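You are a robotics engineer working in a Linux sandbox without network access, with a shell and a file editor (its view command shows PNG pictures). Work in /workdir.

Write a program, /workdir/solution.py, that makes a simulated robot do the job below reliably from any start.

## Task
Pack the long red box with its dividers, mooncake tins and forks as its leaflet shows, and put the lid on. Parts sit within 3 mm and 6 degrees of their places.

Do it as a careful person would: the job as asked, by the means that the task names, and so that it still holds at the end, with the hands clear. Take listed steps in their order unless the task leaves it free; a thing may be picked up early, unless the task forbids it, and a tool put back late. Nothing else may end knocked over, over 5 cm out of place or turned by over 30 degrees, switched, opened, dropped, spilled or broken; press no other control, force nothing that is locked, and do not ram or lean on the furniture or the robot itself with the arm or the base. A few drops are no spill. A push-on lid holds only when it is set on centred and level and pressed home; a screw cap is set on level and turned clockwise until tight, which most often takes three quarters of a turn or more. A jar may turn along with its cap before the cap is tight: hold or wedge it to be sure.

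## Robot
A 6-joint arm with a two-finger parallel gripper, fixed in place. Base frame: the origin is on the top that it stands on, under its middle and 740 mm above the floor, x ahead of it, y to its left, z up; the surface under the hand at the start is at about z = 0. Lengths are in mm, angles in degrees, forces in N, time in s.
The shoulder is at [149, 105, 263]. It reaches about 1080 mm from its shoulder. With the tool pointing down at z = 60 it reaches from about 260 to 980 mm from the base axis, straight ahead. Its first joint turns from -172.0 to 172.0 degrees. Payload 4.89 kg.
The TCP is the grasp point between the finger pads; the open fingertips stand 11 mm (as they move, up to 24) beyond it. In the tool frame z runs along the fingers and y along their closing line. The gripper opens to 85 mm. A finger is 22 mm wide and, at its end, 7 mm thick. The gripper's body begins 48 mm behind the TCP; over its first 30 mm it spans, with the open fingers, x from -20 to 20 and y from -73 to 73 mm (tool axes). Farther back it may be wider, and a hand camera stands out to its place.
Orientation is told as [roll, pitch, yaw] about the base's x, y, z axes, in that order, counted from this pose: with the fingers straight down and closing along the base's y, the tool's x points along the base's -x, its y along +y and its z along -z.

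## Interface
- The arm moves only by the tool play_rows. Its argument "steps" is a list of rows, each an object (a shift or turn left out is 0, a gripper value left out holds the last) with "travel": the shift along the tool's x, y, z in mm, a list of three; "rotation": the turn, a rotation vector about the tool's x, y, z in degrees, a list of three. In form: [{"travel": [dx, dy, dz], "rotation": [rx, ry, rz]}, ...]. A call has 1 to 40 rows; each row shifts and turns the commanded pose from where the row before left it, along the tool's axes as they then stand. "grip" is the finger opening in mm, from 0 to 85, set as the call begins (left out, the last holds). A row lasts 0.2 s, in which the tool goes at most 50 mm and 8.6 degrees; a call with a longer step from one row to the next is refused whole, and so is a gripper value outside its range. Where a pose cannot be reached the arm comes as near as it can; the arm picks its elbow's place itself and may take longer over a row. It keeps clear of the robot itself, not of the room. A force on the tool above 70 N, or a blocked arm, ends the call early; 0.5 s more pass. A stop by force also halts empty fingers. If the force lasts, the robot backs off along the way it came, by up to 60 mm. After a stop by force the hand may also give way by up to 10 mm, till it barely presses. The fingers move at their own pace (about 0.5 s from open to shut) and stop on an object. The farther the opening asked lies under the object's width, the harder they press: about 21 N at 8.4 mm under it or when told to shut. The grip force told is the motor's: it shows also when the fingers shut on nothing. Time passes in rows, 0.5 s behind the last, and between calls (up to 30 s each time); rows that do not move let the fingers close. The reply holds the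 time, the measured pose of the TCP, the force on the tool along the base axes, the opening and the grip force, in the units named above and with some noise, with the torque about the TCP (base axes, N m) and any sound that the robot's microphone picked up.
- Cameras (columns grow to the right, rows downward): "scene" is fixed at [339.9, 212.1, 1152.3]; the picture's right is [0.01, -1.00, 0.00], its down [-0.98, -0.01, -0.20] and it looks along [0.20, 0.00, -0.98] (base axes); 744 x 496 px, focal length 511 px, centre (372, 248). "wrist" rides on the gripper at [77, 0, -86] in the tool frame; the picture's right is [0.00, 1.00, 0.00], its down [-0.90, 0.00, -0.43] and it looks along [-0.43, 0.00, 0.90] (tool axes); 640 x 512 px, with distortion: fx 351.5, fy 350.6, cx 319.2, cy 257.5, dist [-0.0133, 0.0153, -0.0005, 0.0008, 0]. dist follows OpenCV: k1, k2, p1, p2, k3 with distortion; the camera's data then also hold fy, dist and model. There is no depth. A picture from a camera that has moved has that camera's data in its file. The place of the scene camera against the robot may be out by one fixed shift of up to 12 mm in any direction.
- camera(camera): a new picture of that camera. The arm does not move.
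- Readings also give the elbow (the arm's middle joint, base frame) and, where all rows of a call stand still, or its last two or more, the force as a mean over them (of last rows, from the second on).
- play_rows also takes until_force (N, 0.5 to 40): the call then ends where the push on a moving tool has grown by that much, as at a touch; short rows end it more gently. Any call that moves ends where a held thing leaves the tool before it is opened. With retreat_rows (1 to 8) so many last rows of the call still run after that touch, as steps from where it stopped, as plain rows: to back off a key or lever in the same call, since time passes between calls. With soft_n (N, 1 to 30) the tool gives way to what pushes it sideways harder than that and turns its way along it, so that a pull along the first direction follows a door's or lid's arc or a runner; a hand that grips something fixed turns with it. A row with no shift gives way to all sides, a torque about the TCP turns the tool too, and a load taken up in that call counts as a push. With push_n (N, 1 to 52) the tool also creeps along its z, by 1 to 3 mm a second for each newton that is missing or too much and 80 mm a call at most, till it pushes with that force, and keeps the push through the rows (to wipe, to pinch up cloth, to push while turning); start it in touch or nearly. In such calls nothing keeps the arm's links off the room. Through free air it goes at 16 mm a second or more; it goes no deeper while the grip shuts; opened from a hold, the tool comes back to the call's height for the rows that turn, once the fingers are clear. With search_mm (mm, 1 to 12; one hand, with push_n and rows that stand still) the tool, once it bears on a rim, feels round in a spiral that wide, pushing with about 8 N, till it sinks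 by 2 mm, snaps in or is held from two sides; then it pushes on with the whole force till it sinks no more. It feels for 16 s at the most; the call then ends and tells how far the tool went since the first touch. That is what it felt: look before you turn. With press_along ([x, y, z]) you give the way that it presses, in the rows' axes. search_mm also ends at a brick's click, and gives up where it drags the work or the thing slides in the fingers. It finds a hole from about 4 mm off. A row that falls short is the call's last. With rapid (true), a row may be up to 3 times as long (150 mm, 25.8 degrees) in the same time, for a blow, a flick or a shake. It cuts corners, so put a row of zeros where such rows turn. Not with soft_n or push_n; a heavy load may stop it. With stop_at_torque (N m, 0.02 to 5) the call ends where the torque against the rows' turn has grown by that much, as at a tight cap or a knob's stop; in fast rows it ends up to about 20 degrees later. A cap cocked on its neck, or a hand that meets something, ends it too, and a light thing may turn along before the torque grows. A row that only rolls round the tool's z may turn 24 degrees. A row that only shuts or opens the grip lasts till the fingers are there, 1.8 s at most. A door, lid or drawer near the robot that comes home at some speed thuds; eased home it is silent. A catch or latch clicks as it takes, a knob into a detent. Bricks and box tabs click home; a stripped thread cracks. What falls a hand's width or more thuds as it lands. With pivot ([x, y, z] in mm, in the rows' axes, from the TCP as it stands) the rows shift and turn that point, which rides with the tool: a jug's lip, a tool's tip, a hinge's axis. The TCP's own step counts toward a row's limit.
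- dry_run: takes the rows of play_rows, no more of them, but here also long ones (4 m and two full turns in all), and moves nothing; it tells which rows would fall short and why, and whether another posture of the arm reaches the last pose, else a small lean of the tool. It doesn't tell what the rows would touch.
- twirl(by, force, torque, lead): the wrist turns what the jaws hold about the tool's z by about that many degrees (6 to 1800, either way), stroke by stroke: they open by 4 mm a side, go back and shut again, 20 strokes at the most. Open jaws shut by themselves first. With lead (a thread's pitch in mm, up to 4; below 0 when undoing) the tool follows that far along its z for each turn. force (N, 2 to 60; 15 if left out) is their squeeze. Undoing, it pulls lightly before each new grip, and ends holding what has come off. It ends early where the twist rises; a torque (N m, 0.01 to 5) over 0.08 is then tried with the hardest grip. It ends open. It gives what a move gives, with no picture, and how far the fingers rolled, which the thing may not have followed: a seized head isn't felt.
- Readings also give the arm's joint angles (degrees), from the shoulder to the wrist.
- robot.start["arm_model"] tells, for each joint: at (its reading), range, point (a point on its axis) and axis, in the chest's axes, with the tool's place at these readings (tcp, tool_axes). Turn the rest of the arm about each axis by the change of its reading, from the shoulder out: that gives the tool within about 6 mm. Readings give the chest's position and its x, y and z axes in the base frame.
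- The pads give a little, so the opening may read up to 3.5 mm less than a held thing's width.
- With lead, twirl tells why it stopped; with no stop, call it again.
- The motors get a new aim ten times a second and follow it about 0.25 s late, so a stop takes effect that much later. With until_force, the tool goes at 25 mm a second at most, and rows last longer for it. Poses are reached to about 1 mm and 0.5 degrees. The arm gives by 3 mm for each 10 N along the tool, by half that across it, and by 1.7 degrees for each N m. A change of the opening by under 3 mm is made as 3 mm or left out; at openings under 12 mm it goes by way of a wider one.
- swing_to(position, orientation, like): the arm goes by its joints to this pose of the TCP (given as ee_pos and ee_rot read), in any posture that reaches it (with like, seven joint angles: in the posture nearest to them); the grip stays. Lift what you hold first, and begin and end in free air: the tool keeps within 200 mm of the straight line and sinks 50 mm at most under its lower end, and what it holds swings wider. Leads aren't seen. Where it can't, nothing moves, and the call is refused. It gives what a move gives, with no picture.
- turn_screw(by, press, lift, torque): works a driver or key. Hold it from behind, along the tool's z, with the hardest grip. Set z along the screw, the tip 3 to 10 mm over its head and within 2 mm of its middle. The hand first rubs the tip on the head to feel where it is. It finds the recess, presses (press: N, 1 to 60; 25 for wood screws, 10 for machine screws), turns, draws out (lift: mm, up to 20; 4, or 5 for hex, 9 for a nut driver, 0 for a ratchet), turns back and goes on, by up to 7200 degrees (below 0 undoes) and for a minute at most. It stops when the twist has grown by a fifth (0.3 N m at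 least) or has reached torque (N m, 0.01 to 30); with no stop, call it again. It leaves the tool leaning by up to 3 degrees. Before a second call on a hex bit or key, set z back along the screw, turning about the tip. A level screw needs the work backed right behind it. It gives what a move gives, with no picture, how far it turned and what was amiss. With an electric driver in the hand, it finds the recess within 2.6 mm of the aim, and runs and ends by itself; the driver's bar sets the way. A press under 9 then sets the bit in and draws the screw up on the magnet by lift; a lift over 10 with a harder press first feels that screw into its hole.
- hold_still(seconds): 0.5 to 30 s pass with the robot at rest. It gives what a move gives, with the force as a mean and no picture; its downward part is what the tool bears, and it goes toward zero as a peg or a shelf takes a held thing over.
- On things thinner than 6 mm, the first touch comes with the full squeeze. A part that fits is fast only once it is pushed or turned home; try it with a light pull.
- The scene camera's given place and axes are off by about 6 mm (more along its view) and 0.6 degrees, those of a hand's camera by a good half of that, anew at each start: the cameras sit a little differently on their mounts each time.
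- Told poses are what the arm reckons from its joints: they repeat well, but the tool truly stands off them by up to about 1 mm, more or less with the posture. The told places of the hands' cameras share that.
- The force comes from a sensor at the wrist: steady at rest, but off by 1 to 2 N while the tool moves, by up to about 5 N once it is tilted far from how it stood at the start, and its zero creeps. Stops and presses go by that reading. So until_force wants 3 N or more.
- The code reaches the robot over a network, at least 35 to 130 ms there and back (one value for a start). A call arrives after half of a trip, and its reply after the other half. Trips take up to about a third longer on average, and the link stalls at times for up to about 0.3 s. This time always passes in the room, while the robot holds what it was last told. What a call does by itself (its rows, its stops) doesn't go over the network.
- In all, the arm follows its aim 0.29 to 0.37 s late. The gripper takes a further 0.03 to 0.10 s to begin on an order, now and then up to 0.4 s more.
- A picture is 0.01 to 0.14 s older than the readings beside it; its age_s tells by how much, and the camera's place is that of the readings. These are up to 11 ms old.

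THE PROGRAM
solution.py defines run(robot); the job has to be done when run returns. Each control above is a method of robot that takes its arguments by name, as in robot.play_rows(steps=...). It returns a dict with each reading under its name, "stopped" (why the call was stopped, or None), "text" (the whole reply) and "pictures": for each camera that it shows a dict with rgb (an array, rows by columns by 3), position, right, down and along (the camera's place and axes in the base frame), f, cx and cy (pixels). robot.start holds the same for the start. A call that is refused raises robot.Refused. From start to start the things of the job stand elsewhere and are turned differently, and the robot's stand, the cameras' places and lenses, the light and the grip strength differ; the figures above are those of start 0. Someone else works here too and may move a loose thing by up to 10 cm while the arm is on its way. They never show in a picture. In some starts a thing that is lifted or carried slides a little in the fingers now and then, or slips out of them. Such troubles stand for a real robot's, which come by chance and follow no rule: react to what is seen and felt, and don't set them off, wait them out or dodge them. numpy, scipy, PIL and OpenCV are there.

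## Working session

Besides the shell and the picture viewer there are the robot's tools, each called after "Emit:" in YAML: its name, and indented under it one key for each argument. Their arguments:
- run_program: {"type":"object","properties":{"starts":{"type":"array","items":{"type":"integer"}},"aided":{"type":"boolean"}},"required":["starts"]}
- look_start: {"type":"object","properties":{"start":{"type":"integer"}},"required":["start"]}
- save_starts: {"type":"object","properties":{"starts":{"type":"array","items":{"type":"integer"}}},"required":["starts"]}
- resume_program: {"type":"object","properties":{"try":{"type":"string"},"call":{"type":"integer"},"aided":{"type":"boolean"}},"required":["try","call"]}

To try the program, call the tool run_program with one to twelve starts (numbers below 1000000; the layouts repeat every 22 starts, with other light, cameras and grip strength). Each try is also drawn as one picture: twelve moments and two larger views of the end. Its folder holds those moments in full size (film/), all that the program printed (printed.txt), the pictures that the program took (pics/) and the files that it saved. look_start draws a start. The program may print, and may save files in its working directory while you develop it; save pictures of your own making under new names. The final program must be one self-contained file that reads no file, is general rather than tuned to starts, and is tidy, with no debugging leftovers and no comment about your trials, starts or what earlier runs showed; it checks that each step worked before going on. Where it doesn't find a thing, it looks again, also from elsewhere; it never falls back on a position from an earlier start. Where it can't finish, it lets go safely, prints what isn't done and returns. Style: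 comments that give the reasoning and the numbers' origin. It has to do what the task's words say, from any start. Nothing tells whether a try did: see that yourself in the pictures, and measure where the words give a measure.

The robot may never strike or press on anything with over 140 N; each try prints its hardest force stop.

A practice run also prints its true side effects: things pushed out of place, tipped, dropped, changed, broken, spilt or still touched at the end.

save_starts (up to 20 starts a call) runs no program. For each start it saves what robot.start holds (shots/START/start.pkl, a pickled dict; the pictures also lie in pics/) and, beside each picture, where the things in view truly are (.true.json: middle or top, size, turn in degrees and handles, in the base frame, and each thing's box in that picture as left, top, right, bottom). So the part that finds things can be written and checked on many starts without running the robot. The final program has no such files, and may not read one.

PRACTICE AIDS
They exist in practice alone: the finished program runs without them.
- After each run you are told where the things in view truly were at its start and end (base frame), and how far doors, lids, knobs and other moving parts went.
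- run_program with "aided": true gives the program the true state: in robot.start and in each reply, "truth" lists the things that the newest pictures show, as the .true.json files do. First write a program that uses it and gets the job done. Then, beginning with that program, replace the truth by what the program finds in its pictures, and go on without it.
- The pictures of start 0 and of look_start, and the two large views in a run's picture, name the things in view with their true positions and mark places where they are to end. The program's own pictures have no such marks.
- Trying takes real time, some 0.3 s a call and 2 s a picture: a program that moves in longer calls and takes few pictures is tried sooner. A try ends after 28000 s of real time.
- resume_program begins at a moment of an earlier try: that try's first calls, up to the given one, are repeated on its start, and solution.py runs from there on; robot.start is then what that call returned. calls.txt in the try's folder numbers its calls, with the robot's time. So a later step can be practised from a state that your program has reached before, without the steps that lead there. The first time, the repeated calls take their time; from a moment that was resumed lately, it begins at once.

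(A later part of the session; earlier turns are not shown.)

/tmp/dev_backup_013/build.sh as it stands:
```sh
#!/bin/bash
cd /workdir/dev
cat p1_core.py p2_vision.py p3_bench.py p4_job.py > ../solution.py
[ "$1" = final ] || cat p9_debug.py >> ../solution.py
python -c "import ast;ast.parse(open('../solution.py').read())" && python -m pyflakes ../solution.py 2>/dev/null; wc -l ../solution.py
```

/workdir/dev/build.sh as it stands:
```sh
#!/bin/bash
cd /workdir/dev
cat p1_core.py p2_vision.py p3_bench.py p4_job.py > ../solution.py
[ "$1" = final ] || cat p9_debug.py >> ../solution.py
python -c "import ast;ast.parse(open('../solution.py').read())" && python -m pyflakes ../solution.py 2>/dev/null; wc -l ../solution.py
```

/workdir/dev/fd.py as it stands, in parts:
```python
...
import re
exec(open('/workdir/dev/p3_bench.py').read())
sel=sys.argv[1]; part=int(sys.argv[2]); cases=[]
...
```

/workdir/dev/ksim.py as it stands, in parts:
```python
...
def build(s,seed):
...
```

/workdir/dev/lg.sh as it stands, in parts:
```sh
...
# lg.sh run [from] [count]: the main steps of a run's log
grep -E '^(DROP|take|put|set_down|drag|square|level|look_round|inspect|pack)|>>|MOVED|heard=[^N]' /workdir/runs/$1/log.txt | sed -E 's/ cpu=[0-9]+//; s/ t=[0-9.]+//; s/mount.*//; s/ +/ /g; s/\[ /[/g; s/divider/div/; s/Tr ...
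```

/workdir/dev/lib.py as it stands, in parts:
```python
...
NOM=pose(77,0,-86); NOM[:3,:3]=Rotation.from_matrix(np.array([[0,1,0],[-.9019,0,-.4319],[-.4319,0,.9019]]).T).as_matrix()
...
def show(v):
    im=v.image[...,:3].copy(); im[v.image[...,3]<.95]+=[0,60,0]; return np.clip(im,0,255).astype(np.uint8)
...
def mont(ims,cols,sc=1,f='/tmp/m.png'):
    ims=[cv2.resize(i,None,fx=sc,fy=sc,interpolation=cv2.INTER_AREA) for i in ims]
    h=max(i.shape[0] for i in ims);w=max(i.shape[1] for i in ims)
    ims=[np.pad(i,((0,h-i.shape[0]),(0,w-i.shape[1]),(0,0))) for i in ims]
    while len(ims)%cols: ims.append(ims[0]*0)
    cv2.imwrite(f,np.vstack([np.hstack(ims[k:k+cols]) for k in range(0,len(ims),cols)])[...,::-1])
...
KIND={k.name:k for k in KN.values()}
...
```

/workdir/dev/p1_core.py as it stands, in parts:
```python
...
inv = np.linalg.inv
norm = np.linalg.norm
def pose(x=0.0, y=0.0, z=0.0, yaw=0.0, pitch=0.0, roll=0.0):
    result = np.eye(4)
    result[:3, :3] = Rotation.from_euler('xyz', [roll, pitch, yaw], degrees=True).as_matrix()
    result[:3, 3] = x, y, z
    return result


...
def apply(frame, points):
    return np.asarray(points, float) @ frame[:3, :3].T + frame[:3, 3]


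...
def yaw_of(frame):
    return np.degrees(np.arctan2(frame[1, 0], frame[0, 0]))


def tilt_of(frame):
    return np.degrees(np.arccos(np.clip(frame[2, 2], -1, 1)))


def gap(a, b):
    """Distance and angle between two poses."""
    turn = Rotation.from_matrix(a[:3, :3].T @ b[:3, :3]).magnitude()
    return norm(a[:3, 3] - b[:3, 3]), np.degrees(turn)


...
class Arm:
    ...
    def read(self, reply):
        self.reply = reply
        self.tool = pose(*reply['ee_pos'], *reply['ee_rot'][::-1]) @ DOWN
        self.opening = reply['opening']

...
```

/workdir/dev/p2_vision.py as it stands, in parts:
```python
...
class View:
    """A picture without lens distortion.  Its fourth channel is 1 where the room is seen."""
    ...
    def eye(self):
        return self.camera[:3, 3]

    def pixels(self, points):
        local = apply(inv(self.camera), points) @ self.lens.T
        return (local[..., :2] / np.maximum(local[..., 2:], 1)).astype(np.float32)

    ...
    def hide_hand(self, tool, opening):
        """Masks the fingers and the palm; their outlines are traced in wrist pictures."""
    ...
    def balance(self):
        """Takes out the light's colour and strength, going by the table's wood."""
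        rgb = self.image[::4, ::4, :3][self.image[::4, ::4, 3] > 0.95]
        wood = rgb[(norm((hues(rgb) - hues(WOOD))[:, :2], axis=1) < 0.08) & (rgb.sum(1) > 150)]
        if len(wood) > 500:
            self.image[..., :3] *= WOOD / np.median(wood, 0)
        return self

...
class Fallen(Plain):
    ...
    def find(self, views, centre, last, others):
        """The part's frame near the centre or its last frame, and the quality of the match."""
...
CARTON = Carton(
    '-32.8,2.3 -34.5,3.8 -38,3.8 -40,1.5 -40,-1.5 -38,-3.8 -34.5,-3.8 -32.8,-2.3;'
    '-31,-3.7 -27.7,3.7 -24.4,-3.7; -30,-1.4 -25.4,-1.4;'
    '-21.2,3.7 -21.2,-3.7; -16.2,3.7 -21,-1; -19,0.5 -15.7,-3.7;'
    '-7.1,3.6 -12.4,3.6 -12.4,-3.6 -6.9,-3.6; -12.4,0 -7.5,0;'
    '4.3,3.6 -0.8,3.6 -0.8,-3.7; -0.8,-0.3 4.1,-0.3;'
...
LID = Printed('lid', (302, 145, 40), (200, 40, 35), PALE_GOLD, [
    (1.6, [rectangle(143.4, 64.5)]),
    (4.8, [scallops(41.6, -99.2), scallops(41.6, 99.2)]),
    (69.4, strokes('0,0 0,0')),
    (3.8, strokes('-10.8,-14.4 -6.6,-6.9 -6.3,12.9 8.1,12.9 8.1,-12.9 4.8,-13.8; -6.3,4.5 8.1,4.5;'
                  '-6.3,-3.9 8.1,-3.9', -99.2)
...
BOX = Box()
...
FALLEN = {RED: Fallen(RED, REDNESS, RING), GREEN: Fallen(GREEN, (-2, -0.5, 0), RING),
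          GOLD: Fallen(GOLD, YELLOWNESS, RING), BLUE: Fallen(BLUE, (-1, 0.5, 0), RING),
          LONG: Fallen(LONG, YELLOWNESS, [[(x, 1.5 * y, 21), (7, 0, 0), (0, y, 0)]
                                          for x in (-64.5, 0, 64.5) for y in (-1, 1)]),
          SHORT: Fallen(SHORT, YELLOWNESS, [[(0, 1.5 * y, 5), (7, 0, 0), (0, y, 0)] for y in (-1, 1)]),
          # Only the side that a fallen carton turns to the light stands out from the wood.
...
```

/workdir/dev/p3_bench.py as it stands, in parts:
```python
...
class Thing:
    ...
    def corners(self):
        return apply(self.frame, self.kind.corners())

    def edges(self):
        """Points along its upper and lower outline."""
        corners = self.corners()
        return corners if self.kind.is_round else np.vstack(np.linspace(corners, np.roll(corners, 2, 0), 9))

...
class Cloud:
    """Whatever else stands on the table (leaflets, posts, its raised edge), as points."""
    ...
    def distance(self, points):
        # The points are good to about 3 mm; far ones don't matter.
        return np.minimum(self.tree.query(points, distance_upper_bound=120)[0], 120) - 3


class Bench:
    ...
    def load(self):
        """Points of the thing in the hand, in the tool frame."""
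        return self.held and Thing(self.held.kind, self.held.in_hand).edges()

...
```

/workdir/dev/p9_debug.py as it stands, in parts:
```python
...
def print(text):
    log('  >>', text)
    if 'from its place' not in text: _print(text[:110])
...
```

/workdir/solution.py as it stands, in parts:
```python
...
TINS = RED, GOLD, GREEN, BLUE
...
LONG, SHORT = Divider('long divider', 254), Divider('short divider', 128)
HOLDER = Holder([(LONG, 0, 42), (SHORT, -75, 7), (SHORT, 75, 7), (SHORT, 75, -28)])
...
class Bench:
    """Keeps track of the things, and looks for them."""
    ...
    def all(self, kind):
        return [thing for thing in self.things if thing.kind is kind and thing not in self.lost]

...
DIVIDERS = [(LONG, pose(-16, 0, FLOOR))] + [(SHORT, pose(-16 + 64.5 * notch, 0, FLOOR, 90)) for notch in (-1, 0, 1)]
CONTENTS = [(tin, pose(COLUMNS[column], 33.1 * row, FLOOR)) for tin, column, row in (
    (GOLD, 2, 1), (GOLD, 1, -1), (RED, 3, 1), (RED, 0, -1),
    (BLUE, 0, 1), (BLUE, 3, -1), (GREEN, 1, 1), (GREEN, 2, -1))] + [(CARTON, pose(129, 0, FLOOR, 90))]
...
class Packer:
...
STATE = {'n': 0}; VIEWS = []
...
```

```bash
cd /workdir/dev; sed -n '/^class Arm/,$p' p1_core.py; cat p8_drop.py; cat drop.sh
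```

```text
class Arm:
    """Moves the tool.  Rows always start from the measured pose, so errors don't add up."""

    FAST = 45           # mm a row; the limits are 50 mm and 8.6 degrees
    TOUCH = 6.0         # N; the moving sensor's noise reaches 4 N
    MARGIN = 12         # mm kept from everything while travelling
    LOOSE = 67          # just over the lid's knob, which is the tallest of the job's things

    def __init__(self, robot):
        self.robot = robot
        self.kin = Kinematics(robot.start)
        self.trail = []     # the poses from which it has travelled
        self.read(robot.start)

    def read(self, reply):
        self.reply = reply
        self.tool = pose(*reply['ee_pos'], *reply['ee_rot'][::-1]) @ DOWN
        self.opening = reply['opening']

    def play(self, poses, rest=2, **options):
        """Runs through the poses and rests; tells whether the call was stopped early.

        Two still rows let the lagging arm settle, which pictures need.
        """
        rows, last = [], self.tool
        for target in poses:
            step = inv(last) @ target
            rows.append({'travel': step[:3, 3].tolist(),
                         'rotation': Rotation.from_matrix(step[:3, :3]).as_rotvec(degrees=True).tolist()})
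            last = target
        rows += [{'travel': [0, 0, 0]}] * rest
        for first in range(0, len(rows), 40):
            self.read(self.robot.play_rows(steps=rows[first:first + 40], **options))
            if self.reply['stopped']:
                return True
        return False

    def grip(self, opening):
        self.play([], rest=3, grip=float(opening))

    def move(self, goal, step=15):
        """A straight move through free air."""
        if self.play(line(self.tool, goal, step)) or gap(self.tool, goal)[0] > 6:
            raise Trouble(f"a move ended early: {self.reply['stopped'] or 'out of reach'}")

    def settle(self, goal):
        """Moves to the goal and takes out the millimetre that a move may miss by."""
        for _ in range(4):
            distance, angle = gap(self.tool, goal)
            if distance < 0.3 and angle < 0.17:
                break
            self.move(goal, 10)

    def feel(self, goal, step, limit=TOUCH):
        """Moves straight until something pushes back; tells whether it got to the goal.

        The force stop also trips on noise.  That happens anywhere, whereas a real
        obstacle stops the tool twice at the same place.
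        """
        stopped_at = None
        while self.play(line(self.tool, goal, step), until_force=limit):
            if 'as much as was asked' not in self.reply['stopped']:
                raise Trouble(f"a guarded move ended: {self.reply['stopped']}")
            if gap(self.tool, goal)[0] < 2.5:
                break
            if stopped_at is not None and gap(self.tool, stopped_at)[0] < 1.5:
                return False
            stopped_at = self.tool
        return True

    def raised(self, tool, height):
        """The pose lifted to that height, and drawn in or out as far as reach requires."""
        out = tool[:2, 3] - self.kin.origin[:2]
        lift = max(0, height - tool[2, 3])
        for share in (0, 0.3, -0.3, 0.7, -0.7, 1.2):
            lifted = shifted(tool, *(-share * lift * out / norm(out)), lift)
            if not np.isnan(self.kin.joints(lifted[None])).any():
                return lifted
        return None

    def crossing(self, a, b, bow):
        """Poses from a to b, turned as the joints would, which avoids the wrist's end stops.

        With bow 0 the TCP goes straight; with 1 it follows the joints' arc round the base.
        """
        ends = self.kin.joints(np.array([a, b]))
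        count = max(1, int(gap(a, b)[0] / self.FAST))
        while True:
            share = np.linspace(0, 1, count + 1)[:, None]
            poses = self.kin.tools(ends[0] + share * (ends[1] - ends[0]))
            straight = a[:3, 3] + share * (b[:3, 3] - a[:3, 3])
            poses[:, :3, 3] = straight + [bow, bow, 0] * (poses[:, :3, 3] - straight)
            longest = (np.array([gap(p, n) for p, n in zip(poses, poses[1:])]) / [self.FAST, 8]).max()
            if longest <= 1:
                return poses[1:]
            count = int(count * longest) + 1

    def arch(self, start, goal, room, lowest):
        """The lowest clear way up, across and down, or None; room gives the poses' clearance."""
        # Where an end lies closer to something than the margin, the way only must not get worse.
        need = np.minimum(room(np.array([start, goal])) - 1, self.MARGIN)
        lowest = max(min(start[2, 3], goal[2, 3]), lowest)
        for height in np.arange(lowest, max(520, lowest + 90), 15):
            a, b = self.raised(start, height), self.raised(goal, height)
            if a is None or b is None:
                continue
            up, down = line(start, a, 25), line(b, goal, 25)
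            if room(up).min() < need[0] or room(down).min() < need[1]:
                continue
            # Only a short crossing may be as tight as its ends.
            least = max(need.min(), 1) if gap(a, b)[0] < 60 else self.MARGIN
            for bow in (0, 0.5, 1):
                across = self.crossing(a, b, bow)
                between = np.concatenate([line(p, n, 15) for p, n in zip([a, *across], across)])
                if room(between).min() >= least:
                    # Each leg's last pose is repeated, as the lagging arm would cut the corner.
                    legs = (start, up), (a, across), (b, down)
                    return [p for first, leg in legs if max(gap(first, leg[-1])) > 0.05 or len(leg) > 1
                            for p in (*leg, leg[-1])]
        return None

    def sidestep(self, room):
        """A level step to where there is most room above: out from under the robot's plate, say."""
        need = min(room(self.tool[None])[0] - 1, self.MARGIN)

        def worth(end):
            if room(line(self.tool, end, 5)).min() < need:
                return -np.inf
            above = room(line(end, shifted(end, z=80), 10)).min()
            return min(above, 2 * self.MARGIN) - 0.05 * gap(self.tool, end)[0]

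        return max([self.tool] + [shifted(self.tool, *apply(pose(yaw=bearing), (length, 0, 0)))
                                  for length in (25, 50, 100) for bearing in range(0, 360, 30)], key=worth)

    def route(self, goal, solids, load=None):
        """A clear way to the goal, or None.  Low is best: what slips out then has least way to fall."""
        def room(poses):
            return clearance(self.kin, poses, max(self.opening, 0), solids, load)

        if room(goal[None])[0] < -2:
            return None
        # A loose thing may have been moved unseen, so the way passes over the tallest of them.
        hang = self.tool[2, 3] - apply(self.tool, [(0, 0, 24)] if load is None else load)[:, 2].min()
        way = self.arch(self.tool, goal, room, self.LOOSE + hang)
        if way is not None:
            return way
        aside = self.sidestep(room)
        way = self.arch(aside, goal, room, self.LOOSE + hang)
        if way is not None:
            return [*line(self.tool, aside, 10), aside, *way]
        # Out of a nook beside the mast, the only way may be the one that led in.
        for earlier in [tool for tool in self.trail[::-1] if gap(tool, self.tool)[0] > 60][:2]:
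            back = self.arch(self.tool, earlier, room, self.LOOSE + hang)
            way = back and self.arch(earlier, goal, room, self.LOOSE + hang)
            if way:
                return back + way
        return None

    def travel(self, goal, solids, load=None):
        way = self.route(goal, solids, load)
        if way is None:
            raise Trouble('there is no clear way for the arm')
        self.trail.append(self.tool)
        if self.play(way, rest=1) or gap(self.tool, goal)[0] > 10:
            raise Trouble(f"a move ended early: {self.reply['stopped'] or 'out of reach'}")




# ======== development only: lets go of things in mid-air, to practise picking them up ========
QUOTA = dict(QUOTA_HERE)
SKIP = SKIP_HERE
DROPPED = {}
Packer.TRIES = 30
_hover = Packer.hover
def hover(self, thing, place, aside=0, turn=0):
    b, arm, kind = self.bench, self.arm, thing.kind
    key = 'tin' if kind in TINS else kind.name.split()[0]
    rng = STATE.setdefault('rng', np.random.default_rng(int(abs(b.middle[0]) * 1000) % 100000))
    n = DROPPED.setdefault(id(thing), int(QUOTA.get(key, 0) + rng.random()))
    if n <= 0 or STATE.get('tries', 0) > 20: return _hover(self, thing, place, aside, turn)
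    DROPPED[id(thing)] -= 1
    goal = b.box.frame @ place
    away = (thing.origin - goal)[:2, 3]; far = norm(away)
    d = min(rng.uniform(10, 130), far) if rng.random() < (.9 if kind in TINS else .5) else rng.uniform(.1, .9) * far
    xy = goal[:2, 3] + away * d / (far + 1e-6) + rng.uniform(-15, 15, 2)
    for h in (Arm.LOOSE + rng.uniform(0, 15), 100, 130):
        tool = pose(*xy, h, yaw_of(goal) + rng.uniform(-1, 1) * min(d / 3, 60)) @ inv(thing.in_hand)
        if arm.route(tool, b.solids(), b.load()) is not None: break
    else: return _hover(self, thing, place, aside, turn)
    b.travel(tool)
    on = [shifted(arm.tool, *(-away / (far + 1e-6) * s), 0) for s in (30, 60)]
    if clearance(arm.kin, np.array(on), 60, b.solids()).min() < 5: on = []
    arm.play(on, rest=2, grip=float(thing.grip.loose + 8))
    arm.grip(thing.grip.tight)
    arm.reply = dict(arm.reply, stopped='left the tool')
    log(f'DROP {kind} #{STATE["n"]} at {xy} in box frame {apply(inv(b.box.frame), np.r_[xy, 0])[:2]}')
    STATE['drop'] = STATE.get('pic', 0)
    raise Trouble(f'DROP {kind} #{STATE["n"]}')
Packer.hover = hover
_pack = Packer.pack
def pack(self, thing, place):
    key = 'tin' if thing.kind in TINS else thing.kind.name.split()[0]
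    if key in SKIP or STATE.get('failed', 0) > 1: return None
    try: return _pack(self, thing, place)
    except Trouble as e:
        print(f'FAILED {e}'); STATE['failed'] = STATE.get('failed', 0) + 1; self.give_up()
Packer.pack = pack
_print2 = print
def print(text):
    if text.startswith('Trying again: '):
        log('  >>', text); STATE['tries'] = 0 if 'DROP' in text else STATE.get('tries', 0) + 1
        if STATE['tries'] > 9: STATE['tries'] = 0; raise Trouble('too many tries')
    else: _print2(text)
#!/bin/bash
# drop.sh "long=2,short=1" "tin fork lid"
cd /workdir/dev; ./build.sh; sed "s/QUOTA_HERE/$1/; s/SKIP_HERE/'$2'.split()/" p8_drop.py >> ../solution.py
```

```bash
cd /workdir/dev; cat > /tmp/a.py <<'E'
exec(open('/workdir/dev/lib.py').read())
exec(open('/workdir/dev/p3_bench.py').read())
def pv(n):
    f=f'/workdir/runs/043_start92/pics/{n}_wrist.png'
    d=json.load(open(f[:-3]+'json')); d['rgb']=cv2.imread(f)[...,::-1].copy()
    v=View(d,np.eye(4)); v.hide_hand(v.camera@inv(NOM),85); return v
views=[pv(n).balance() for n in (475,477,479,481,483)]
box=Thing(BOX,pose(396,-155,0,7)); lid=Thing(LID,pose(398,-449,0,177))
fr,q=FALLEN[CARTON].find(views,np.array([640,-220,19.]),pose(640,-220,0),[box,lid])
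print(apply(fr,[0,0,19]),yaw_of(fr),tilt_of(fr),q); print(fr)
ims=[]
for n in (475,477,479,481,483,501,505,507):
    v=pv(n); im=show(v); 
    c=apply(fr,CARTON.corners()); p=v.pixels(c)
    for x in p: cv2.circle(im,tuple(map(int,x)),2,(255,0,255),-1)
    ims.append(im)
mont(ims,4,.7)
E
python - < /tmp/a.py
```

```text
[ 630.69 -283.35    6.75] -136.65096049617668 91.0105182037835 0.4426315789473684
[[  -0.73   -0.01   -0.69  643.73]
 [  -0.69    0.01    0.73 -297.16]
 [  -0.      1.     -0.02    7.08]
 [   0.      0.      0.      1.  ]]
```

View /tmp/m.png

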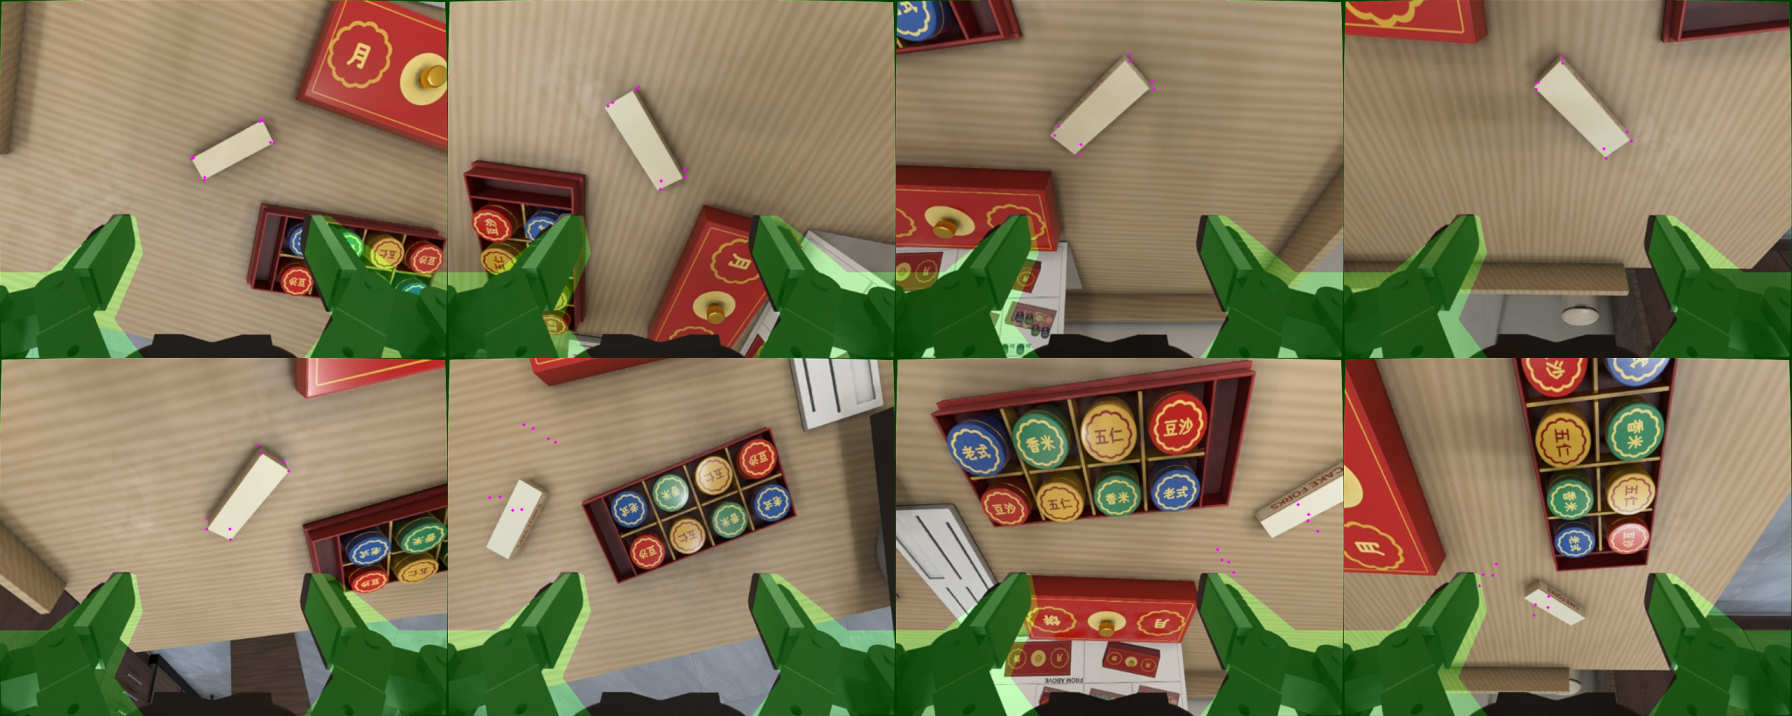

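```bash
cd /workdir/dev; grep -h -E '^(put|set_down)' ../runs/044_start92/log.txt | cut -c1-110 | tail -8; grep -h -A1 'set_down.*carton' ../runs/03*/log.txt | grep set_down | sed -E 's/.*carton open ([0-9.]+).*/\1/' | tr '\n' ' '; echo; python - <<'E'
import pickle
v=pickle.load(open('/workdir/runs/044_start92/views.pkl','rb'))
print(v[-1]['mount'].round(3)); print(v[-1]['truth'][0])
E
ls ../runs/044_start92/*.pkl | tail -40 | xargs -n1 basename | tr '\n' ' '; grep -E '^pack' ../runs/044_start92/log.txt | tail -3 | cut -c1-100
```

```text
put #279 t=590.8 cpu=139 open 51.3 grip 30.5
put #304 t=642.8 cpu=148 open 51.3 grip 30.6
put #326 t=689.1 cpu=156 open 51.3 grip 30.5
put #351 t=753.4 cpu=179 open 51.3 grip 31.3
put #376 t=809.7 cpu=195 open 50.8 grip 30.7
set_down #398 t=856.2 cpu=203 fork carton open 24.4 to [ 647.5 -304.5    0. ] tilt 0
put #444 t=953.6 cpu=216 open 23.5 grip 5.6
put #471 t=1006.4 cpu=219 open 28.1 grip 34.2
23.7 23.6 25.7 23.5 
[[ 1.000e+00  4.000e-03  2.000e-03  2.675e+00]
 [-4.000e-03  1.000e+00 -1.000e-03  2.968e+00]
 [-2.000e-03  1.000e-03  1.000e+00 -2.210e+00]
 [ 0.000e+00  0.000e+00  0.000e+00  1.000e+00]]
{'name': 'long red box', 'centre': [397.0, -154.0, 17.0], 'size': [302.0, 145.0, 34.0], 'yaw': 6.0, 'tilt': 0, 'foot_top_z': [0.0, 34.0]}
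state128.pkl state130.pkl state159.pkl state161.pkl state190.pkl state192.pkl state194.pkl state217.pkl state219.pkl state242.pkl state244.pkl state267.pkl state269.pkl state292.pkl state294.pkl state317.pkl state319.pkl state339.pkl state341.pkl state364.pkl state366.pkl state386.pkl state388.pkl state407.pkl state434.pkl state457.pkl state459.pkl state461.pkl state52.pkl state54.pkl state80.pkl state82.pkl state99.pkl views.pkl pack #386 t=829.4 cpu=197 fork carton mount [ 2.7  3.  -2.2  0.   0.1 -0.2]
pack #457 t=980.1 cpu=217 gold tin mount [ 2.7  3.  -2.2  0.   0.1 -0.2]
pack #459 t=982.5 cpu=218 lid mount [ 2.7  3.  -2.2  0.   0.1 -0.2]
```

```bash
cd /workdir/dev; cat > res.sh <<'E'
#!/bin/bash
# res.sh state.pkl "python run after loading (P, b, C=carton)": debug build that starts from a saved state
cd /workdir/dev; ./build.sh
python - "$1" "$2" >> ../solution.py <<'F'
import sys,base64,zlib
print(f'''
import base64, zlib
_S = pickle.loads(zlib.decompress(base64.b64decode({base64.b64encode(zlib.compress(open(sys.argv[1],"rb").read()))!r})))
def _resumed(P):
    b = P.bench; K = {{k.name: k for k in (BOX, LID, HOLDER, LONG, SHORT, CARTON, *TINS)}}
    b.things = [Thing(K[n], f) for n, f in _S['things']]; b.points = _S['points'].astype(float)
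    b.mount, b.middle, b.start, b.camera, b.unknown = _S['mount'], _S['middle'], _S['start'], _S['camera'], []
    STATE['bench'] = b; C = b.all(CARTON)[0]
    for kind, place in DIVIDERS + CONTENTS[:-1]:
        P.done.append((min(b.all(kind), key=lambda t: gap(t.frame, b.box.frame @ place)[0]), place))
    {sys.argv[2]}
Packer.run = _resumed
_start = Bench.guess_middle
Bench.guess_middle = lambda s, scene: None
_init = Bench.__init__
def _init2(s, robot):
    pics = robot.start.setdefault('pictures', {{}})
    for c in ('wrist', 'scene'): pics[c] = robot.camera(camera=c)['pictures'][c]
    _init(s, robot)
Bench.__init__ = _init2
''')
F
E
chmod +x res.sh; ./res.sh ../runs/044_start92/state386.pkl "C.frame = pose(640, -240, 0, 40); C.has_fallen = True; Packer.TRIES = 4; P.pack(C, CONTENTS[-1][1])"; tail -22 ../solution.py | cut -c1-150; sed -n '/^class Kinematics/,/def joints/p' p1_core.py | head -40
```

```text
2457 ../solution.py
    log(f'end cpu={time.process_time():.0f}')

import base64, zlib
_S = pickle.loads(zlib.decompress(base64.b64decode(b'eJyM3H9063te1/u9pcMUKVikamUFiBg1F8IYMFezMOwdIEKVioEbMEBgwkyGyUBmJncmA8EboMJx7EjBAh0o9/ZK1SIFA7dIk
def _resumed(P):
    b = P.bench; K = {k.name: k for k in (BOX, LID, HOLDER, LONG, SHORT, CARTON, *TINS)}
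    b.things = [Thing(K[n], f) for n, f in _S['things']]; b.points = _S['points'].astype(float)
    b.mount, b.middle, b.start, b.camera, b.unknown = _S['mount'], _S['middle'], _S['start'], _S['camera'], []
    STATE['bench'] = b; C = b.all(CARTON)[0]
    for kind, place in DIVIDERS + CONTENTS[:-1]:
        P.done.append((min(b.all(kind), key=lambda t: gap(t.frame, b.box.frame @ place)[0]), place))
    C.frame = pose(640, -240, 0, 40); C.has_fallen = True; Packer.TRIES = 4; P.pack(C, CONTENTS[-1][1])
Packer.run = _resumed
_start = Bench.guess_middle
Bench.guess_middle = lambda s, scene: None
_init = Bench.__init__
def _init2(s, robot):
    pics = robot.start.setdefault('pictures', {})
    for c in ('wrist', 'scene'): pics[c] = robot.camera(camera=c)['pictures'][c]
    _init(s, robot)
Bench.__init__ = _init2

class Kinematics:
    """Closed-form kinematics of the arm in the posture that it starts in.

    Shoulder, elbow and first wrist joint turn about parallel axes, so they form
    a planar chain; the hand hangs at a fixed offset to the left of that plane.
    """

    # The arm meets itself once the elbow is bent by 160 degrees (dry_run), and
    # below 12 degrees it is so nearly stretched that small steps swing it widely.
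    ELBOW = (12, 156)
    MAST = np.array([-85, -169])    # the axis of the robot's own mast

    def __init__(self, start):
        model = start['arm_model']
        point = np.array(model['point']) + start['chest position']
        left, across = np.array(model['axis'][1]), np.array(model['axis'][5])
        wrist = point[5] + across * ((point[6] - point[5]) @ across)

        def in_plane(a, b):
            return norm(np.cross(point[b] - point[a], left))

        self.origin = point[0]
        self.upper, self.fore = in_plane(1, 3), in_plane(3, 4)
        self.link = norm(wrist - point[5])
        self.offset = (wrist - point[0]) @ left
        self.hand = norm(np.array(model['tcp']) + start['chest position'] - wrist)
        self.limits = np.delete(np.array(model['range']), 2, axis=0) + [3, -3]
        self.limits[2] = self.ELBOW

    @staticmethod
    def plane(q1):
        """Unit vectors ahead in the arm's plane and to the left of it."""
        cos, sin = np.cos(q1), np.sin(q1)
        return np.stack([cos, sin, 0 * q1], -1), np.stack([-sin, cos, 0 * q1], -1)

    def joints(self, tools):
```

Emit:
resume_program:
  try: "043_start92"
  call: 427
  aided: true

```text
start 92: the program ran to its end; ended at 1445 s after 159 calls; force stops 0; side effects: none; picture: runs/045_start92/film.png
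truly, at the start (base frame, mm): long red box middle [396.0, -155.0, 17.0], turned 7.0 degrees; long gold divider middle [190.0, -375.0, 18.0], turned -87.0 degrees; short gold divider middle [152.0, -302.0, 18.0], turned -87.0 degrees; short gold divider middle [158.0, -452.0, 18.0], turned -87.0 degrees; short gold divider middle [123.0, -453.0, 18.0], turned -87.0 degrees; fork carton middle [45.0, -398.0, 19.0], turned -9.0 degrees; red mooncake tin middle [665.0, -465.0, 21.0], turned -116.0 degrees; red mooncake tin middle [648.0, -237.0, 21.0], turned 2.0 degrees; gold mooncake tin middle [743.0, -71.0, 21.0], turned -147.0 degrees; gold mooncake tin middle [789.0, -369.0, 21.0], turned -41.0 degrees; green mooncake tin middle [514.0, -316.0, 21.0], turned -114.0 degrees; green mooncake tin middle [757.0, -459.0, 21.0], turned 61.0 degrees; blue mooncake tin middle [939.0, -368.0, 21.0], turned -101.0 degrees; blue mooncake tin middle [699.0, -580.0, 21.0], turned -2.0 degrees; long red lid middle [398.0, -449.0, 32.0], turned 177.0 degrees
truly, at the end (base frame, mm): long red box middle [397.0, -156.0, 17.0], turned 7.0 degrees; long gold divider middle [381.0, -158.0, 19.0], turned 7.0 degrees; short gold divider middle [318.0, -165.0, 19.0], turned -83.0 degrees; short gold divider middle [381.0, -157.0, 19.0], turned 97.0 degrees; short gold divider middle [445.0, -151.0, 19.0], turned 97.0 degrees; fork carton middle [525.0, -141.0, 25.0], turned 6.0 degrees; red mooncake tin middle [473.0, -113.0, 27.0], turned 7.0 degrees; gold mooncake tin middle [353.0, -195.0, 27.0], turned 7.0 degrees; gold mooncake tin middle [409.0, -121.0, 27.0], turned 7.0 degrees; green mooncake tin middle [417.0, -187.0, 27.0], turned 7.0 degrees; green mooncake tin middle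 [345.0, -128.0, 27.0], turned 8.0 degrees; blue mooncake tin middle [281.0, -137.0, 27.0], turned 7.0 degrees; blue mooncake tin middle [480.0, -180.0, 27.0], turned 7.0 degrees; long red lid middle [398.0, -449.0, 32.0], turned 177.0 degrees
Not done: the fork carton could not be put in its place. Still to pack: fork carton, lid.
```

```bash
cd /workdir/dev; grep -v -E 'camera wrist|fit\[(refine|<genexpr>|afloat|<listcomp>)' ../runs/045_start92/log.txt | sed -E 's/ cpu=[0-9]+//; s/ +/ /g' | cut -c1-170 | head -70
```

```text
 #2 camera scene p2
pack #2 t=944.8 fork carton mount [ 2.7 3. -2.2 0. 0.1 -0.2]
locate #2 t=944.8 fork carton at [ 640. -240. 0.] yaw 40.0 FALLEN tilt 0
 fit[confirm] box q=0.99 d=[ 0.6 -1.5 -0. 0. 0. 0.2] sd=[0.1 0.1 0. 0. 0. 0. ]
look_round #13 [ 640. -240. 19.] -> True fork carton middle [ 627.8 -282.9 11.7] tilt 89 yaw 44
take #13 t=966.8 fork carton at [ 640.9 -296.6 11.3] yaw 43.6 FALLEN tilt 89 edges hold [-48. -18.9 19. ] yaw -0 lean 90 tool lean 1
set_down #22 t=1005.5 fork carton open 36.0 to [ 425.8 -185.5 52.1] tilt 20
locate #27 t=1017.6 fork carton at [ 425.8 -185.5 52.1] yaw 60.0 FALLEN tilt 20
 fit[confirm] box q=1.00 d=[-0.2 0.2 -0. -0. -0. 0.1] sd=[0.1 0. 0. 0. 0. 0. ]
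look_round #38 [ 420.2 -182.2 70. ] -> False fork carton middle [ 420. -182. 70.] tilt 20 yaw 60
look_round #56 [ 310. -372.5 70. ] -> False fork carton middle [ 420. -182. 70.] tilt 20 yaw 60
 fit[confirm] box q=0.98 d=[ 0. -0.5 0. 0. 0. 0. ] sd=[0.1 0.1 0. 0. 0. 0. ]
look_round #66 [ 200. -182. 70.] -> False fork carton middle [ 420.1 -182.5 70. ] tilt 20 yaw 60
look_round #76 [310. 8.5 70. ] -> False fork carton middle [ 420.1 -182.5 70. ] tilt 20 yaw 60
look_round #86 [ 530. -372.5 70. ] -> True fork carton middle [ 663. -209.1 11.7] tilt 89 yaw 45
look_round #96 [ 663. -209.1 11.7] -> True fork carton middle [ 662.8 -208.6 11.9] tilt 89 yaw 45
take #96 t=1249.3 fork carton at [ 676.2 -222.1 11.5] yaw 44.9 FALLEN tilt 89 edges hold [ 45.6 -19.9 19. ] yaw -6 lean 90 tool lean 6
set_down #105 t=1287.5 fork carton open 37.1 to [ 487.7 -186.6 52.1] tilt 20
 #107 play_rows t=1294.6 pos=[533.6, -198.5, 75.9] open=37.7 F=[1.3, 1.5, 2.4] stopped=stopped in row 13: FORCE heard=None []
 #108 play_rows t=1295.7 pos=[533.3, -198.8, 75.7] open=37.7 F=[0.9, 0.9, 2.1] stopped=stopped in row 3: FORCE heard=None []
locate #111 t=1300.5 fork carton at [ 487.7 -186.6 52.1] yaw 0.0 FALLEN tilt 20
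 fit[confirm] box q=0.92 d=[ 0.3 0.1 0. -0. -0. -0. ] sd=[0.1 0. 0. 0. 0. 0. ]
look_round #122 [ 487.7 -180.1 70. ] -> True fork carton middle [ 484.4 -196.7 67. ] tilt 1 yaw 172
take #122 t=1327.4 fork carton at [ 484.4 -196.9 48. ] yaw 172.0 FALLEN tilt 1 plain hold [ 0. -0. 49.1] yaw 180 lean 0 tool lean 1
set_down #128 t=1371.0 fork carton open 23.5 to [ 528.4 -306.1 0. ] tilt 0
 #130 play_rows t=1378.4 pos=[528.5, -305.8, 49.3] open=23.5 F=[-0.6, 0.0, 1.3] stopped=stopped in row 12: FORCE heard=None []
 #131 play_rows t=1379.5 pos=[529.0, -306.7, 49.0] open=23.5 F=[-0.6, 0.0, 1.0] stopped=stopped in row 3: FORCE heard=None []
locate #134 t=1384.4 fork carton at [ 528.4 -306.1 0. ] yaw -90.0
take #137 t=1388.4 fork carton at [ 529.5 -306.1 0. ] yaw -90.1 plain hold [-0. 0. 49.1] yaw 0 lean 0 tool lean 0
 fit[confirm] fork carton q=0.94 d=[-0.1 0.1 -0. -0. 0. 0. ] sd=[0. 0. 0. 0. 0. 0.]
put #147 t=1419.6 open 23.2 grip 7.2
 fit[confirm] box q=0.98 d=[-0.5 0.3 -0. -0. -0. -0.1] sd=[0.1 0.1 0. 0. 0. 0. ]
 TROUBLE in pack: the fork carton could not be put in its place
recover #157 t=1441.2 open 32.8 at [ 525.9 -141. 98.2]
 >> Not done: the fork carton could not be put in its place. Still to pack: fork carton, lid.
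end
```

```bash
cd /workdir/dev; ./res.sh ../runs/044_start92/state386.pkl "C.frame = pose(150, -400, 0, 40); C.has_fallen = True; b.lost.append(C); b.search([])"; sed -n '/^FIXED_SOLIDS/,/^class Arm/p' p1_core.py | head -90
```

```text
2457 ../solution.py
FIXED_SOLIDS = [Solid(pose(z=-100), (4000, 4000, 100)),
                Solid(pose(21, -40.5, 68), (262, 355, 34)),
                Solid(pose(60, 0, 100), (160, 160, 240), True),
                Solid(pose(*Kinematics.MAST, 100), (90, 90, 1200), True)]


def clearance(kin, tools, opening, solids, load=None):
    """Least distance from the arm, hand and load to the solids, for each tool pose.

    It is minus infinity for a pose out of reach.  load holds points of a carried
    thing in the tool frame.
    """
    q = kin.joints(tools)
    reachable = ~np.isnan(q[:, 0])
    result = np.full(len(tools), -np.inf)
    if not reachable.any():
        return result
    tools = tools[reachable]
    spheres = hand_spheres(opening)
    if load is not None:
        spheres = np.vstack([spheres, np.column_stack([load, np.zeros(len(load))])])
    hand = spheres[:, :3] @ tools[:, :3, :3].transpose(0, 2, 1) + tools[:, None, :3, 3]
    elbow, end, _, left = kin.chain(q[reachable])
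    # The forearm and the two wrist housings are about 45 mm in radius; 54 leaves a margin.
    links = np.stack([end + (elbow - end) * share for share in np.linspace(0, 0.8, 8)]
                     + [end + left * side for side in (-20, 65, kin.offset)], 1)
    least = np.min([(solid.distance(hand) - spheres[:, 3]).min(1)
                    for solid in FIXED_SOLIDS + solids], 0)
    for solid in solids:
        least = np.minimum(least, solid.distance(links).min(1) - 54)
    # Pointing down, the forearm reaches 90 mm past its end, and it has to clear the loose things.
    least = np.minimum(least, end[:, 2] - 155)
    # The upper arm (radius 62) runs beside the plane, on the same side as the hand.
    upper = (elbow - kin.origin)[:, None]
    away = hand - (kin.origin + kin.offset * left)[:, None]
    share = np.clip((away * upper).sum(2, keepdims=True) / kin.upper ** 2, 0, 1)
    own = (norm(away - share * upper, axis=2) - spheres[:, 3]).min(1) - 62
    result[reachable] = np.minimum(least, own)
    return result


# --------------------------------------------------------------------------
# Moving
# --------------------------------------------------------------------------

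class Arm:
```

Emit:
resume_program:
  try: "043_start92"
  call: 427

```text
start 92: the program ran to its end; ended at 1120 s after 98 calls; force stops 0; side effects: none; picture: runs/046_start92/film.png
truly, at the start (base frame, mm): long red box middle [396.0, -155.0, 17.0], turned 7.0 degrees; long gold divider middle [190.0, -375.0, 18.0], turned -87.0 degrees; short gold divider middle [152.0, -302.0, 18.0], turned -87.0 degrees; short gold divider middle [158.0, -452.0, 18.0], turned -87.0 degrees; short gold divider middle [123.0, -453.0, 18.0], turned -87.0 degrees; fork carton middle [45.0, -398.0, 19.0], turned -9.0 degrees; red mooncake tin middle [665.0, -465.0, 21.0], turned -116.0 degrees; red mooncake tin middle [648.0, -237.0, 21.0], turned 2.0 degrees; gold mooncake tin middle [743.0, -71.0, 21.0], turned -147.0 degrees; gold mooncake tin middle [789.0, -369.0, 21.0], turned -41.0 degrees; green mooncake tin middle [514.0, -316.0, 21.0], turned -114.0 degrees; green mooncake tin middle [757.0, -459.0, 21.0], turned 61.0 degrees; blue mooncake tin middle [939.0, -368.0, 21.0], turned -101.0 degrees; blue mooncake tin middle [699.0, -580.0, 21.0], turned -2.0 degrees; long red lid middle [398.0, -449.0, 32.0], turned 177.0 degrees
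truly, at the end (base frame, mm): long red box middle [397.0, -156.0, 17.0], turned 7.0 degrees; long gold divider middle [381.0, -158.0, 19.0], turned 7.0 degrees; short gold divider middle [318.0, -165.0, 19.0], turned -83.0 degrees; short gold divider middle [381.0, -157.0, 19.0], turned 97.0 degrees; short gold divider middle [445.0, -151.0, 19.0], turned 97.0 degrees; fork carton middle [627.0, -283.0, 12.0], turned -62.0 degrees; red mooncake tin middle [473.0, -113.0, 27.0], turned 7.0 degrees; red mooncake tin middle [290.0, -202.0, 27.0], turned 7.0 degrees; gold mooncake tin middle [353.0, -195.0, 27.0], turned 7.0 degrees; gold mooncake tin middle [409.0, -121.0, 27.0], turned 7.0 degrees; green mooncake tin middle [417.0, -187.0, 27.0], turned 7.0 degrees; green mooncake tin middle [345.0, -128.0, 27.0], turned 8.0 degrees; blue mooncake tin middle [281.0, -137.0, 27.0], turned 7.0 degrees; blue mooncake tin middle [480.0, -180.0, 27.0], turned 7.0 degrees; long red lid middle [398.0, -449.0, 32.0], turned 177.0 degrees; gift set leaflet middle [349.0, -660.0, 133.0], turned -177.0 degrees
Not done: not found: fork carton. Still to pack: fork carton, lid.
```

```bash
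cd /workdir/runs/043_start92/pics; python - <<'E'
import json,glob,numpy as np
fs=sorted(glob.glob('*.json'),key=lambda f:int(f.split('_')[0]))
out=[]
for f in fs:
    n=int(f.split('_')[0])
    if 520<=n<=830:
        d=json.load(open(f))
        if 'scene' in f: out.append(f'\n{n}S')
        else:
            p=np.array(d['position']); a=np.array(d['along']); t=p+a*(-p[2]/a[2])
            out.append(f"{n}:{p.round().astype(int).tolist()}".replace(' ',''))
print(' '.join(out))
E
```

```text
520:[201,-190,399] 522:[346,-192,279] 524:[218,-119,308] 526:[124,-192,309] 529:[162,-335,280] 531:[309,-381,398] 533:[456,-381,279] 535:[309,-236,279] 537:[162,-383,279] 539:[310,-530,279] 541:[378,-578,399] 544:[521,-542,279] 546:[378,-434,280] 548:[236,-543,280] 550:[379,-656,308] 554:[379,-578,398] 556:[521,-543,278] 558:[378,-434,280] 560:[236,-544,279] 562:[378,-656,309] 565:[379,-580,215] 567:[289,-490,241] 569:[423,-415,318] 571:[578,-527,380] 573:[266,-389,397] 575:[416,-389,279] 577:[267,-244,280] 579:[121,-390,278] 581:[231,-533,279] 583:[489,-389,399] 585:[563,-390,308] 587:[489,-243,280] 590:[342,-392,279] 592:[488,-538,278] 594:[161,-579,398] 596:[306,-582,279] 598:[158,-433,280] 600:[84,-581,309] 602:[196,-646,308] 604:[596,-578,398] 606:[671,-562,309] 609:[561,-438,279] 611:[396,-528,233] 613:[562,-646,309] 615:[270,-769,399] 
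624S 
626S 629:[455,-207,369] 631:[443,-250,370] 633:[431,-200,332] 
634S 636:[386,-14,452] 638:[386,-59,452] 640:[352,-14,422] 
641S 643:[246,-473,502] 645:[207,-496,502] 647:[226,-438,482] 
648S 650:[249,-128,503] 652:[288,-151,502] 654:[269,-93,522] 
655S 657:[395,-520,452] 659:[406,-477,453] 661:[362,-512,422] 
662S 
663S 665:[277,-154,451] 667:[317,-176,451] 669:[294,-124,421] 
670S 672:[492,-483,370] 674:[469,-444,370] 676:[470,-496,333] 
677S 679:[515,-237,452] 681:[476,-215,452] 683:[498,-266,422] 
684S 686:[440,-619,502] 688:[451,-575,502] 690:[400,-608,522] 
691S 693:[438,20,502] 695:[450,-24,502] 697:[399,9,521] 
698S 700:[513,-364,452] 702:[474,-386,452] 704:[496,-334,423] 
705S 709:[381,-580,397] 711:[521,-542,280] 713:[378,-434,280] 715:[238,-544,279] 717:[378,-656,309] 
718S 720:[86,-490,504] 722:[125,-513,503] 724:[105,-455,523] 
725S 727:[456,-396,368] 729:[467,-440,369] 731:[431,-403,332] 
732S 734:[462,-195,452] 736:[430,-164,451] 738:[438,-221,423] 
739S 741:[476,-223,502] 743:[437,-200,502] 745:[456,-258,483] 
746S 748:[186,-554,502] 750:[198,-510,502] 752:[227,-564,522] 
753S 755:[245,-129,502] 757:[285,-151,502] 759:[265,-92,521] 
760S 762:[395,-521,451] 764:[406,-477,451] 766:[362,-512,422] 
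767S 
768S 770:[114,-250,503] 772:[158,-238,503] 774:[125,-290,523] 
775S 777:[492,-118,369] 779:[469,-157,369] 781:[469,-106,332] 
782S 784:[386,-16,452] 786:[386,-60,452] 788:[352,-16,423] 
789S 791:[407,16,502] 793:[376,-16,502] 795:[436,-12,521] 
796S 798:[423,-520,503] 800:[401,-482,503] 802:[387,-540,522] 
803S 805:[440,20,500] 807:[452,-23,501] 809:[400,10,520] 
810S 812:[514,-364,452] 814:[475,-386,452] 816:[497,-334,423] 
817S 821:[381,-581,399] 823:[521,-542,278] 825:[378,-433,279] 827:[237,-543,279] 829:[378,-656,308] 
830S
```

View /workdir/runs/043_start92/pics/624_scene.png

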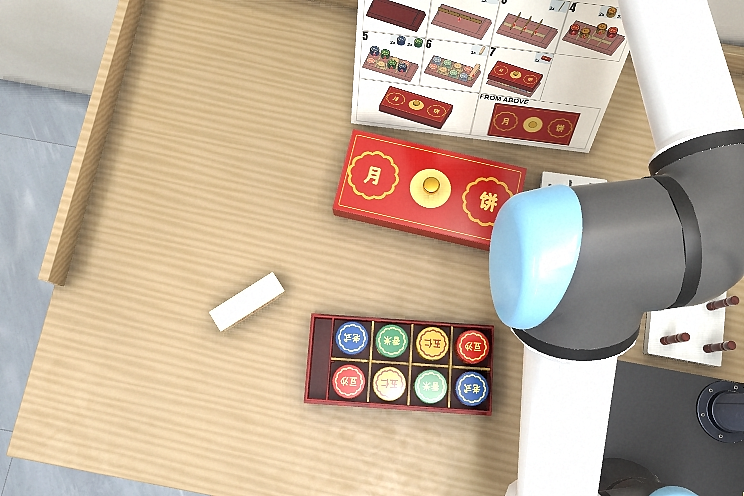

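```bash
cd /workdir/dev; grep -h -E '^put .* open 2[1-6]\.' ../runs/0[234]*/log.txt | awk '{print $NF}' | sort -n | awk '{a[NR]=$1} END{print NR, a[1],a[2],a[3],a[4],a[int(NR/2)],a[NR]}'; cat > /tmp/a.py <<'E'
exec(open('/workdir/dev/lib.py').read())
exec(open('/workdir/dev/p3_bench.py').read())
S=pickle.load(open('/workdir/runs/045_start92/state13.pkl','rb'))
things=[Thing(KIND[n],f) for n,f in S['things'] if n!=CARTON.name]
def pv(n):
    f=f'/workdir/runs/043_start92/pics/{n}_wrist.png'
    d=json.load(open(f[:-3]+'json')); d['rgb']=cv2.imread(f)[...,::-1].copy()
    v=View(d,S['mount']); v.hide_hand(v.told@inv(NOM),85); return v
for ns,c in (((475,477,479,481,483),(640,-240)),((531,533,535,537,539),(310,-382)),((541,544,546,548,550),(379,-580)),((554,556,558,560,562),(379,-580))):
    views=[pv(n).balance() for n in ns]; c=np.r_[c,19.]
    fr,q=FALLEN[CARTON].find(views,c,pose(*c[:2],0),[t for t in things if norm(t.position-c)<450])
    t=Thing(CARTON,fr)
    print(t.middle,round(yaw_of(fr)),round(tilt_of(fr)),round(q,2),'low',t.corners()[:,2].min().round(),'cloud',Cloud(S['points'].astype(float)).distance(t.edges()).min().round())
E
python - < /tmp/a.py; grep -h '^look_round' ../runs/0[234]*/log.txt | wc -l
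```

```text
87 3.2 3.2 3.3 3.8 5.6 8.9
[ 627.99 -282.85   11.69] 44 90 0.98 low -0.0 cloud 117.0
[ 378.59 -581.09   18.02] 4 24 0.47 low -7.0 cloud -2.0
[ 516.5  -650.1    35.15] -4 125 0.28 low 11.0 cloud 30.0
[ 377.78 -577.44    3.25] 2 8 0.32 low -20.0 cloud 5.0
482
```

```bash
cd /workdir/dev; rm -rf ../dev_bak_ctx9; cp -r /workdir/dev ../dev_bak_ctx9
sed -e "s/^    if norm(c-tr\['centre'\])>3.5.*/    print(run,pics[0],str(k).replace(' ','_'),f\"{q:.2f} {norm(c-tr['centre']):.0f} {Thing(k,fr).corners()[:,2].min():.1f}\",flush=True)/" fd.py > fq.py
(OMP_NUM_THREADS=1 timeout 560 python fq.py . 0 > /tmp/fq0.txt 2>&1 & OMP_NUM_THREADS=1 timeout 560 python fq.py . 1 > /tmp/fq1.txt 2>&1; wait); cat /tmp/fq0.txt /tmp/fq1.txt | awk 'NF==6{n[$3]++; if($5<=6){ if($4<0.65) w[$3]=w[$3]" "$4; if($6<-2.5) l[$3]=l[$3]" "$6} else b[$3]=b[$3]" "$4"/"$5"/"$6} END{for(k in n) print k,n[k],"weak:",w[k],"low:",l[k],"BAD:",b[k]}'; tail -n1 /tmp/fq0.txt /tmp/fq1.txt
```

```text
long_divider 32 weak:  0.52 0.64 0.58 0.62 0.54 0.62 0.48 0.61 low:  BAD:  0.00/356/0.0 0.00/356/0.0
green_tin 16 weak:  0.63 0.58 0.61 0.61 0.61 0.55 low:  -4.5 BAD:  2.00/81/6.4
lid 10 weak:  low:  BAD:  2.00/10/0.3 2.00/11/0.6 2.00/11/34.6 2.00/10/1.0 2.00/11/0.8 2.00/11/0.8 2.00/10/0.4 2.00/10/1.3 2.00/10/1.0 2.00/10/35.5
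blue_tin 13 weak:  0.62 0.59 0.61 0.63 low:  BAD: 
short_divider 61 weak:  0.63 0.56 0.63 0.62 0.62 0.63 0.58 low:  BAD:  0.75/133/42.9 0.54/86/31.8 0.84/139/1.4 0.56/186/10.4 0.33/45/-26.3 0.75/79/9.4 0.73/121/7.3
red_tin 20 weak:  0.53 0.56 0.64 low:  BAD: 
fork_carton 7 weak:  low:  BAD: 
gold_tin 33 weak:  0.56 low:  BAD: 
==> /tmp/fq0.txt <==
95 cases

==> /tmp/fq1.txt <==
97 cases
```

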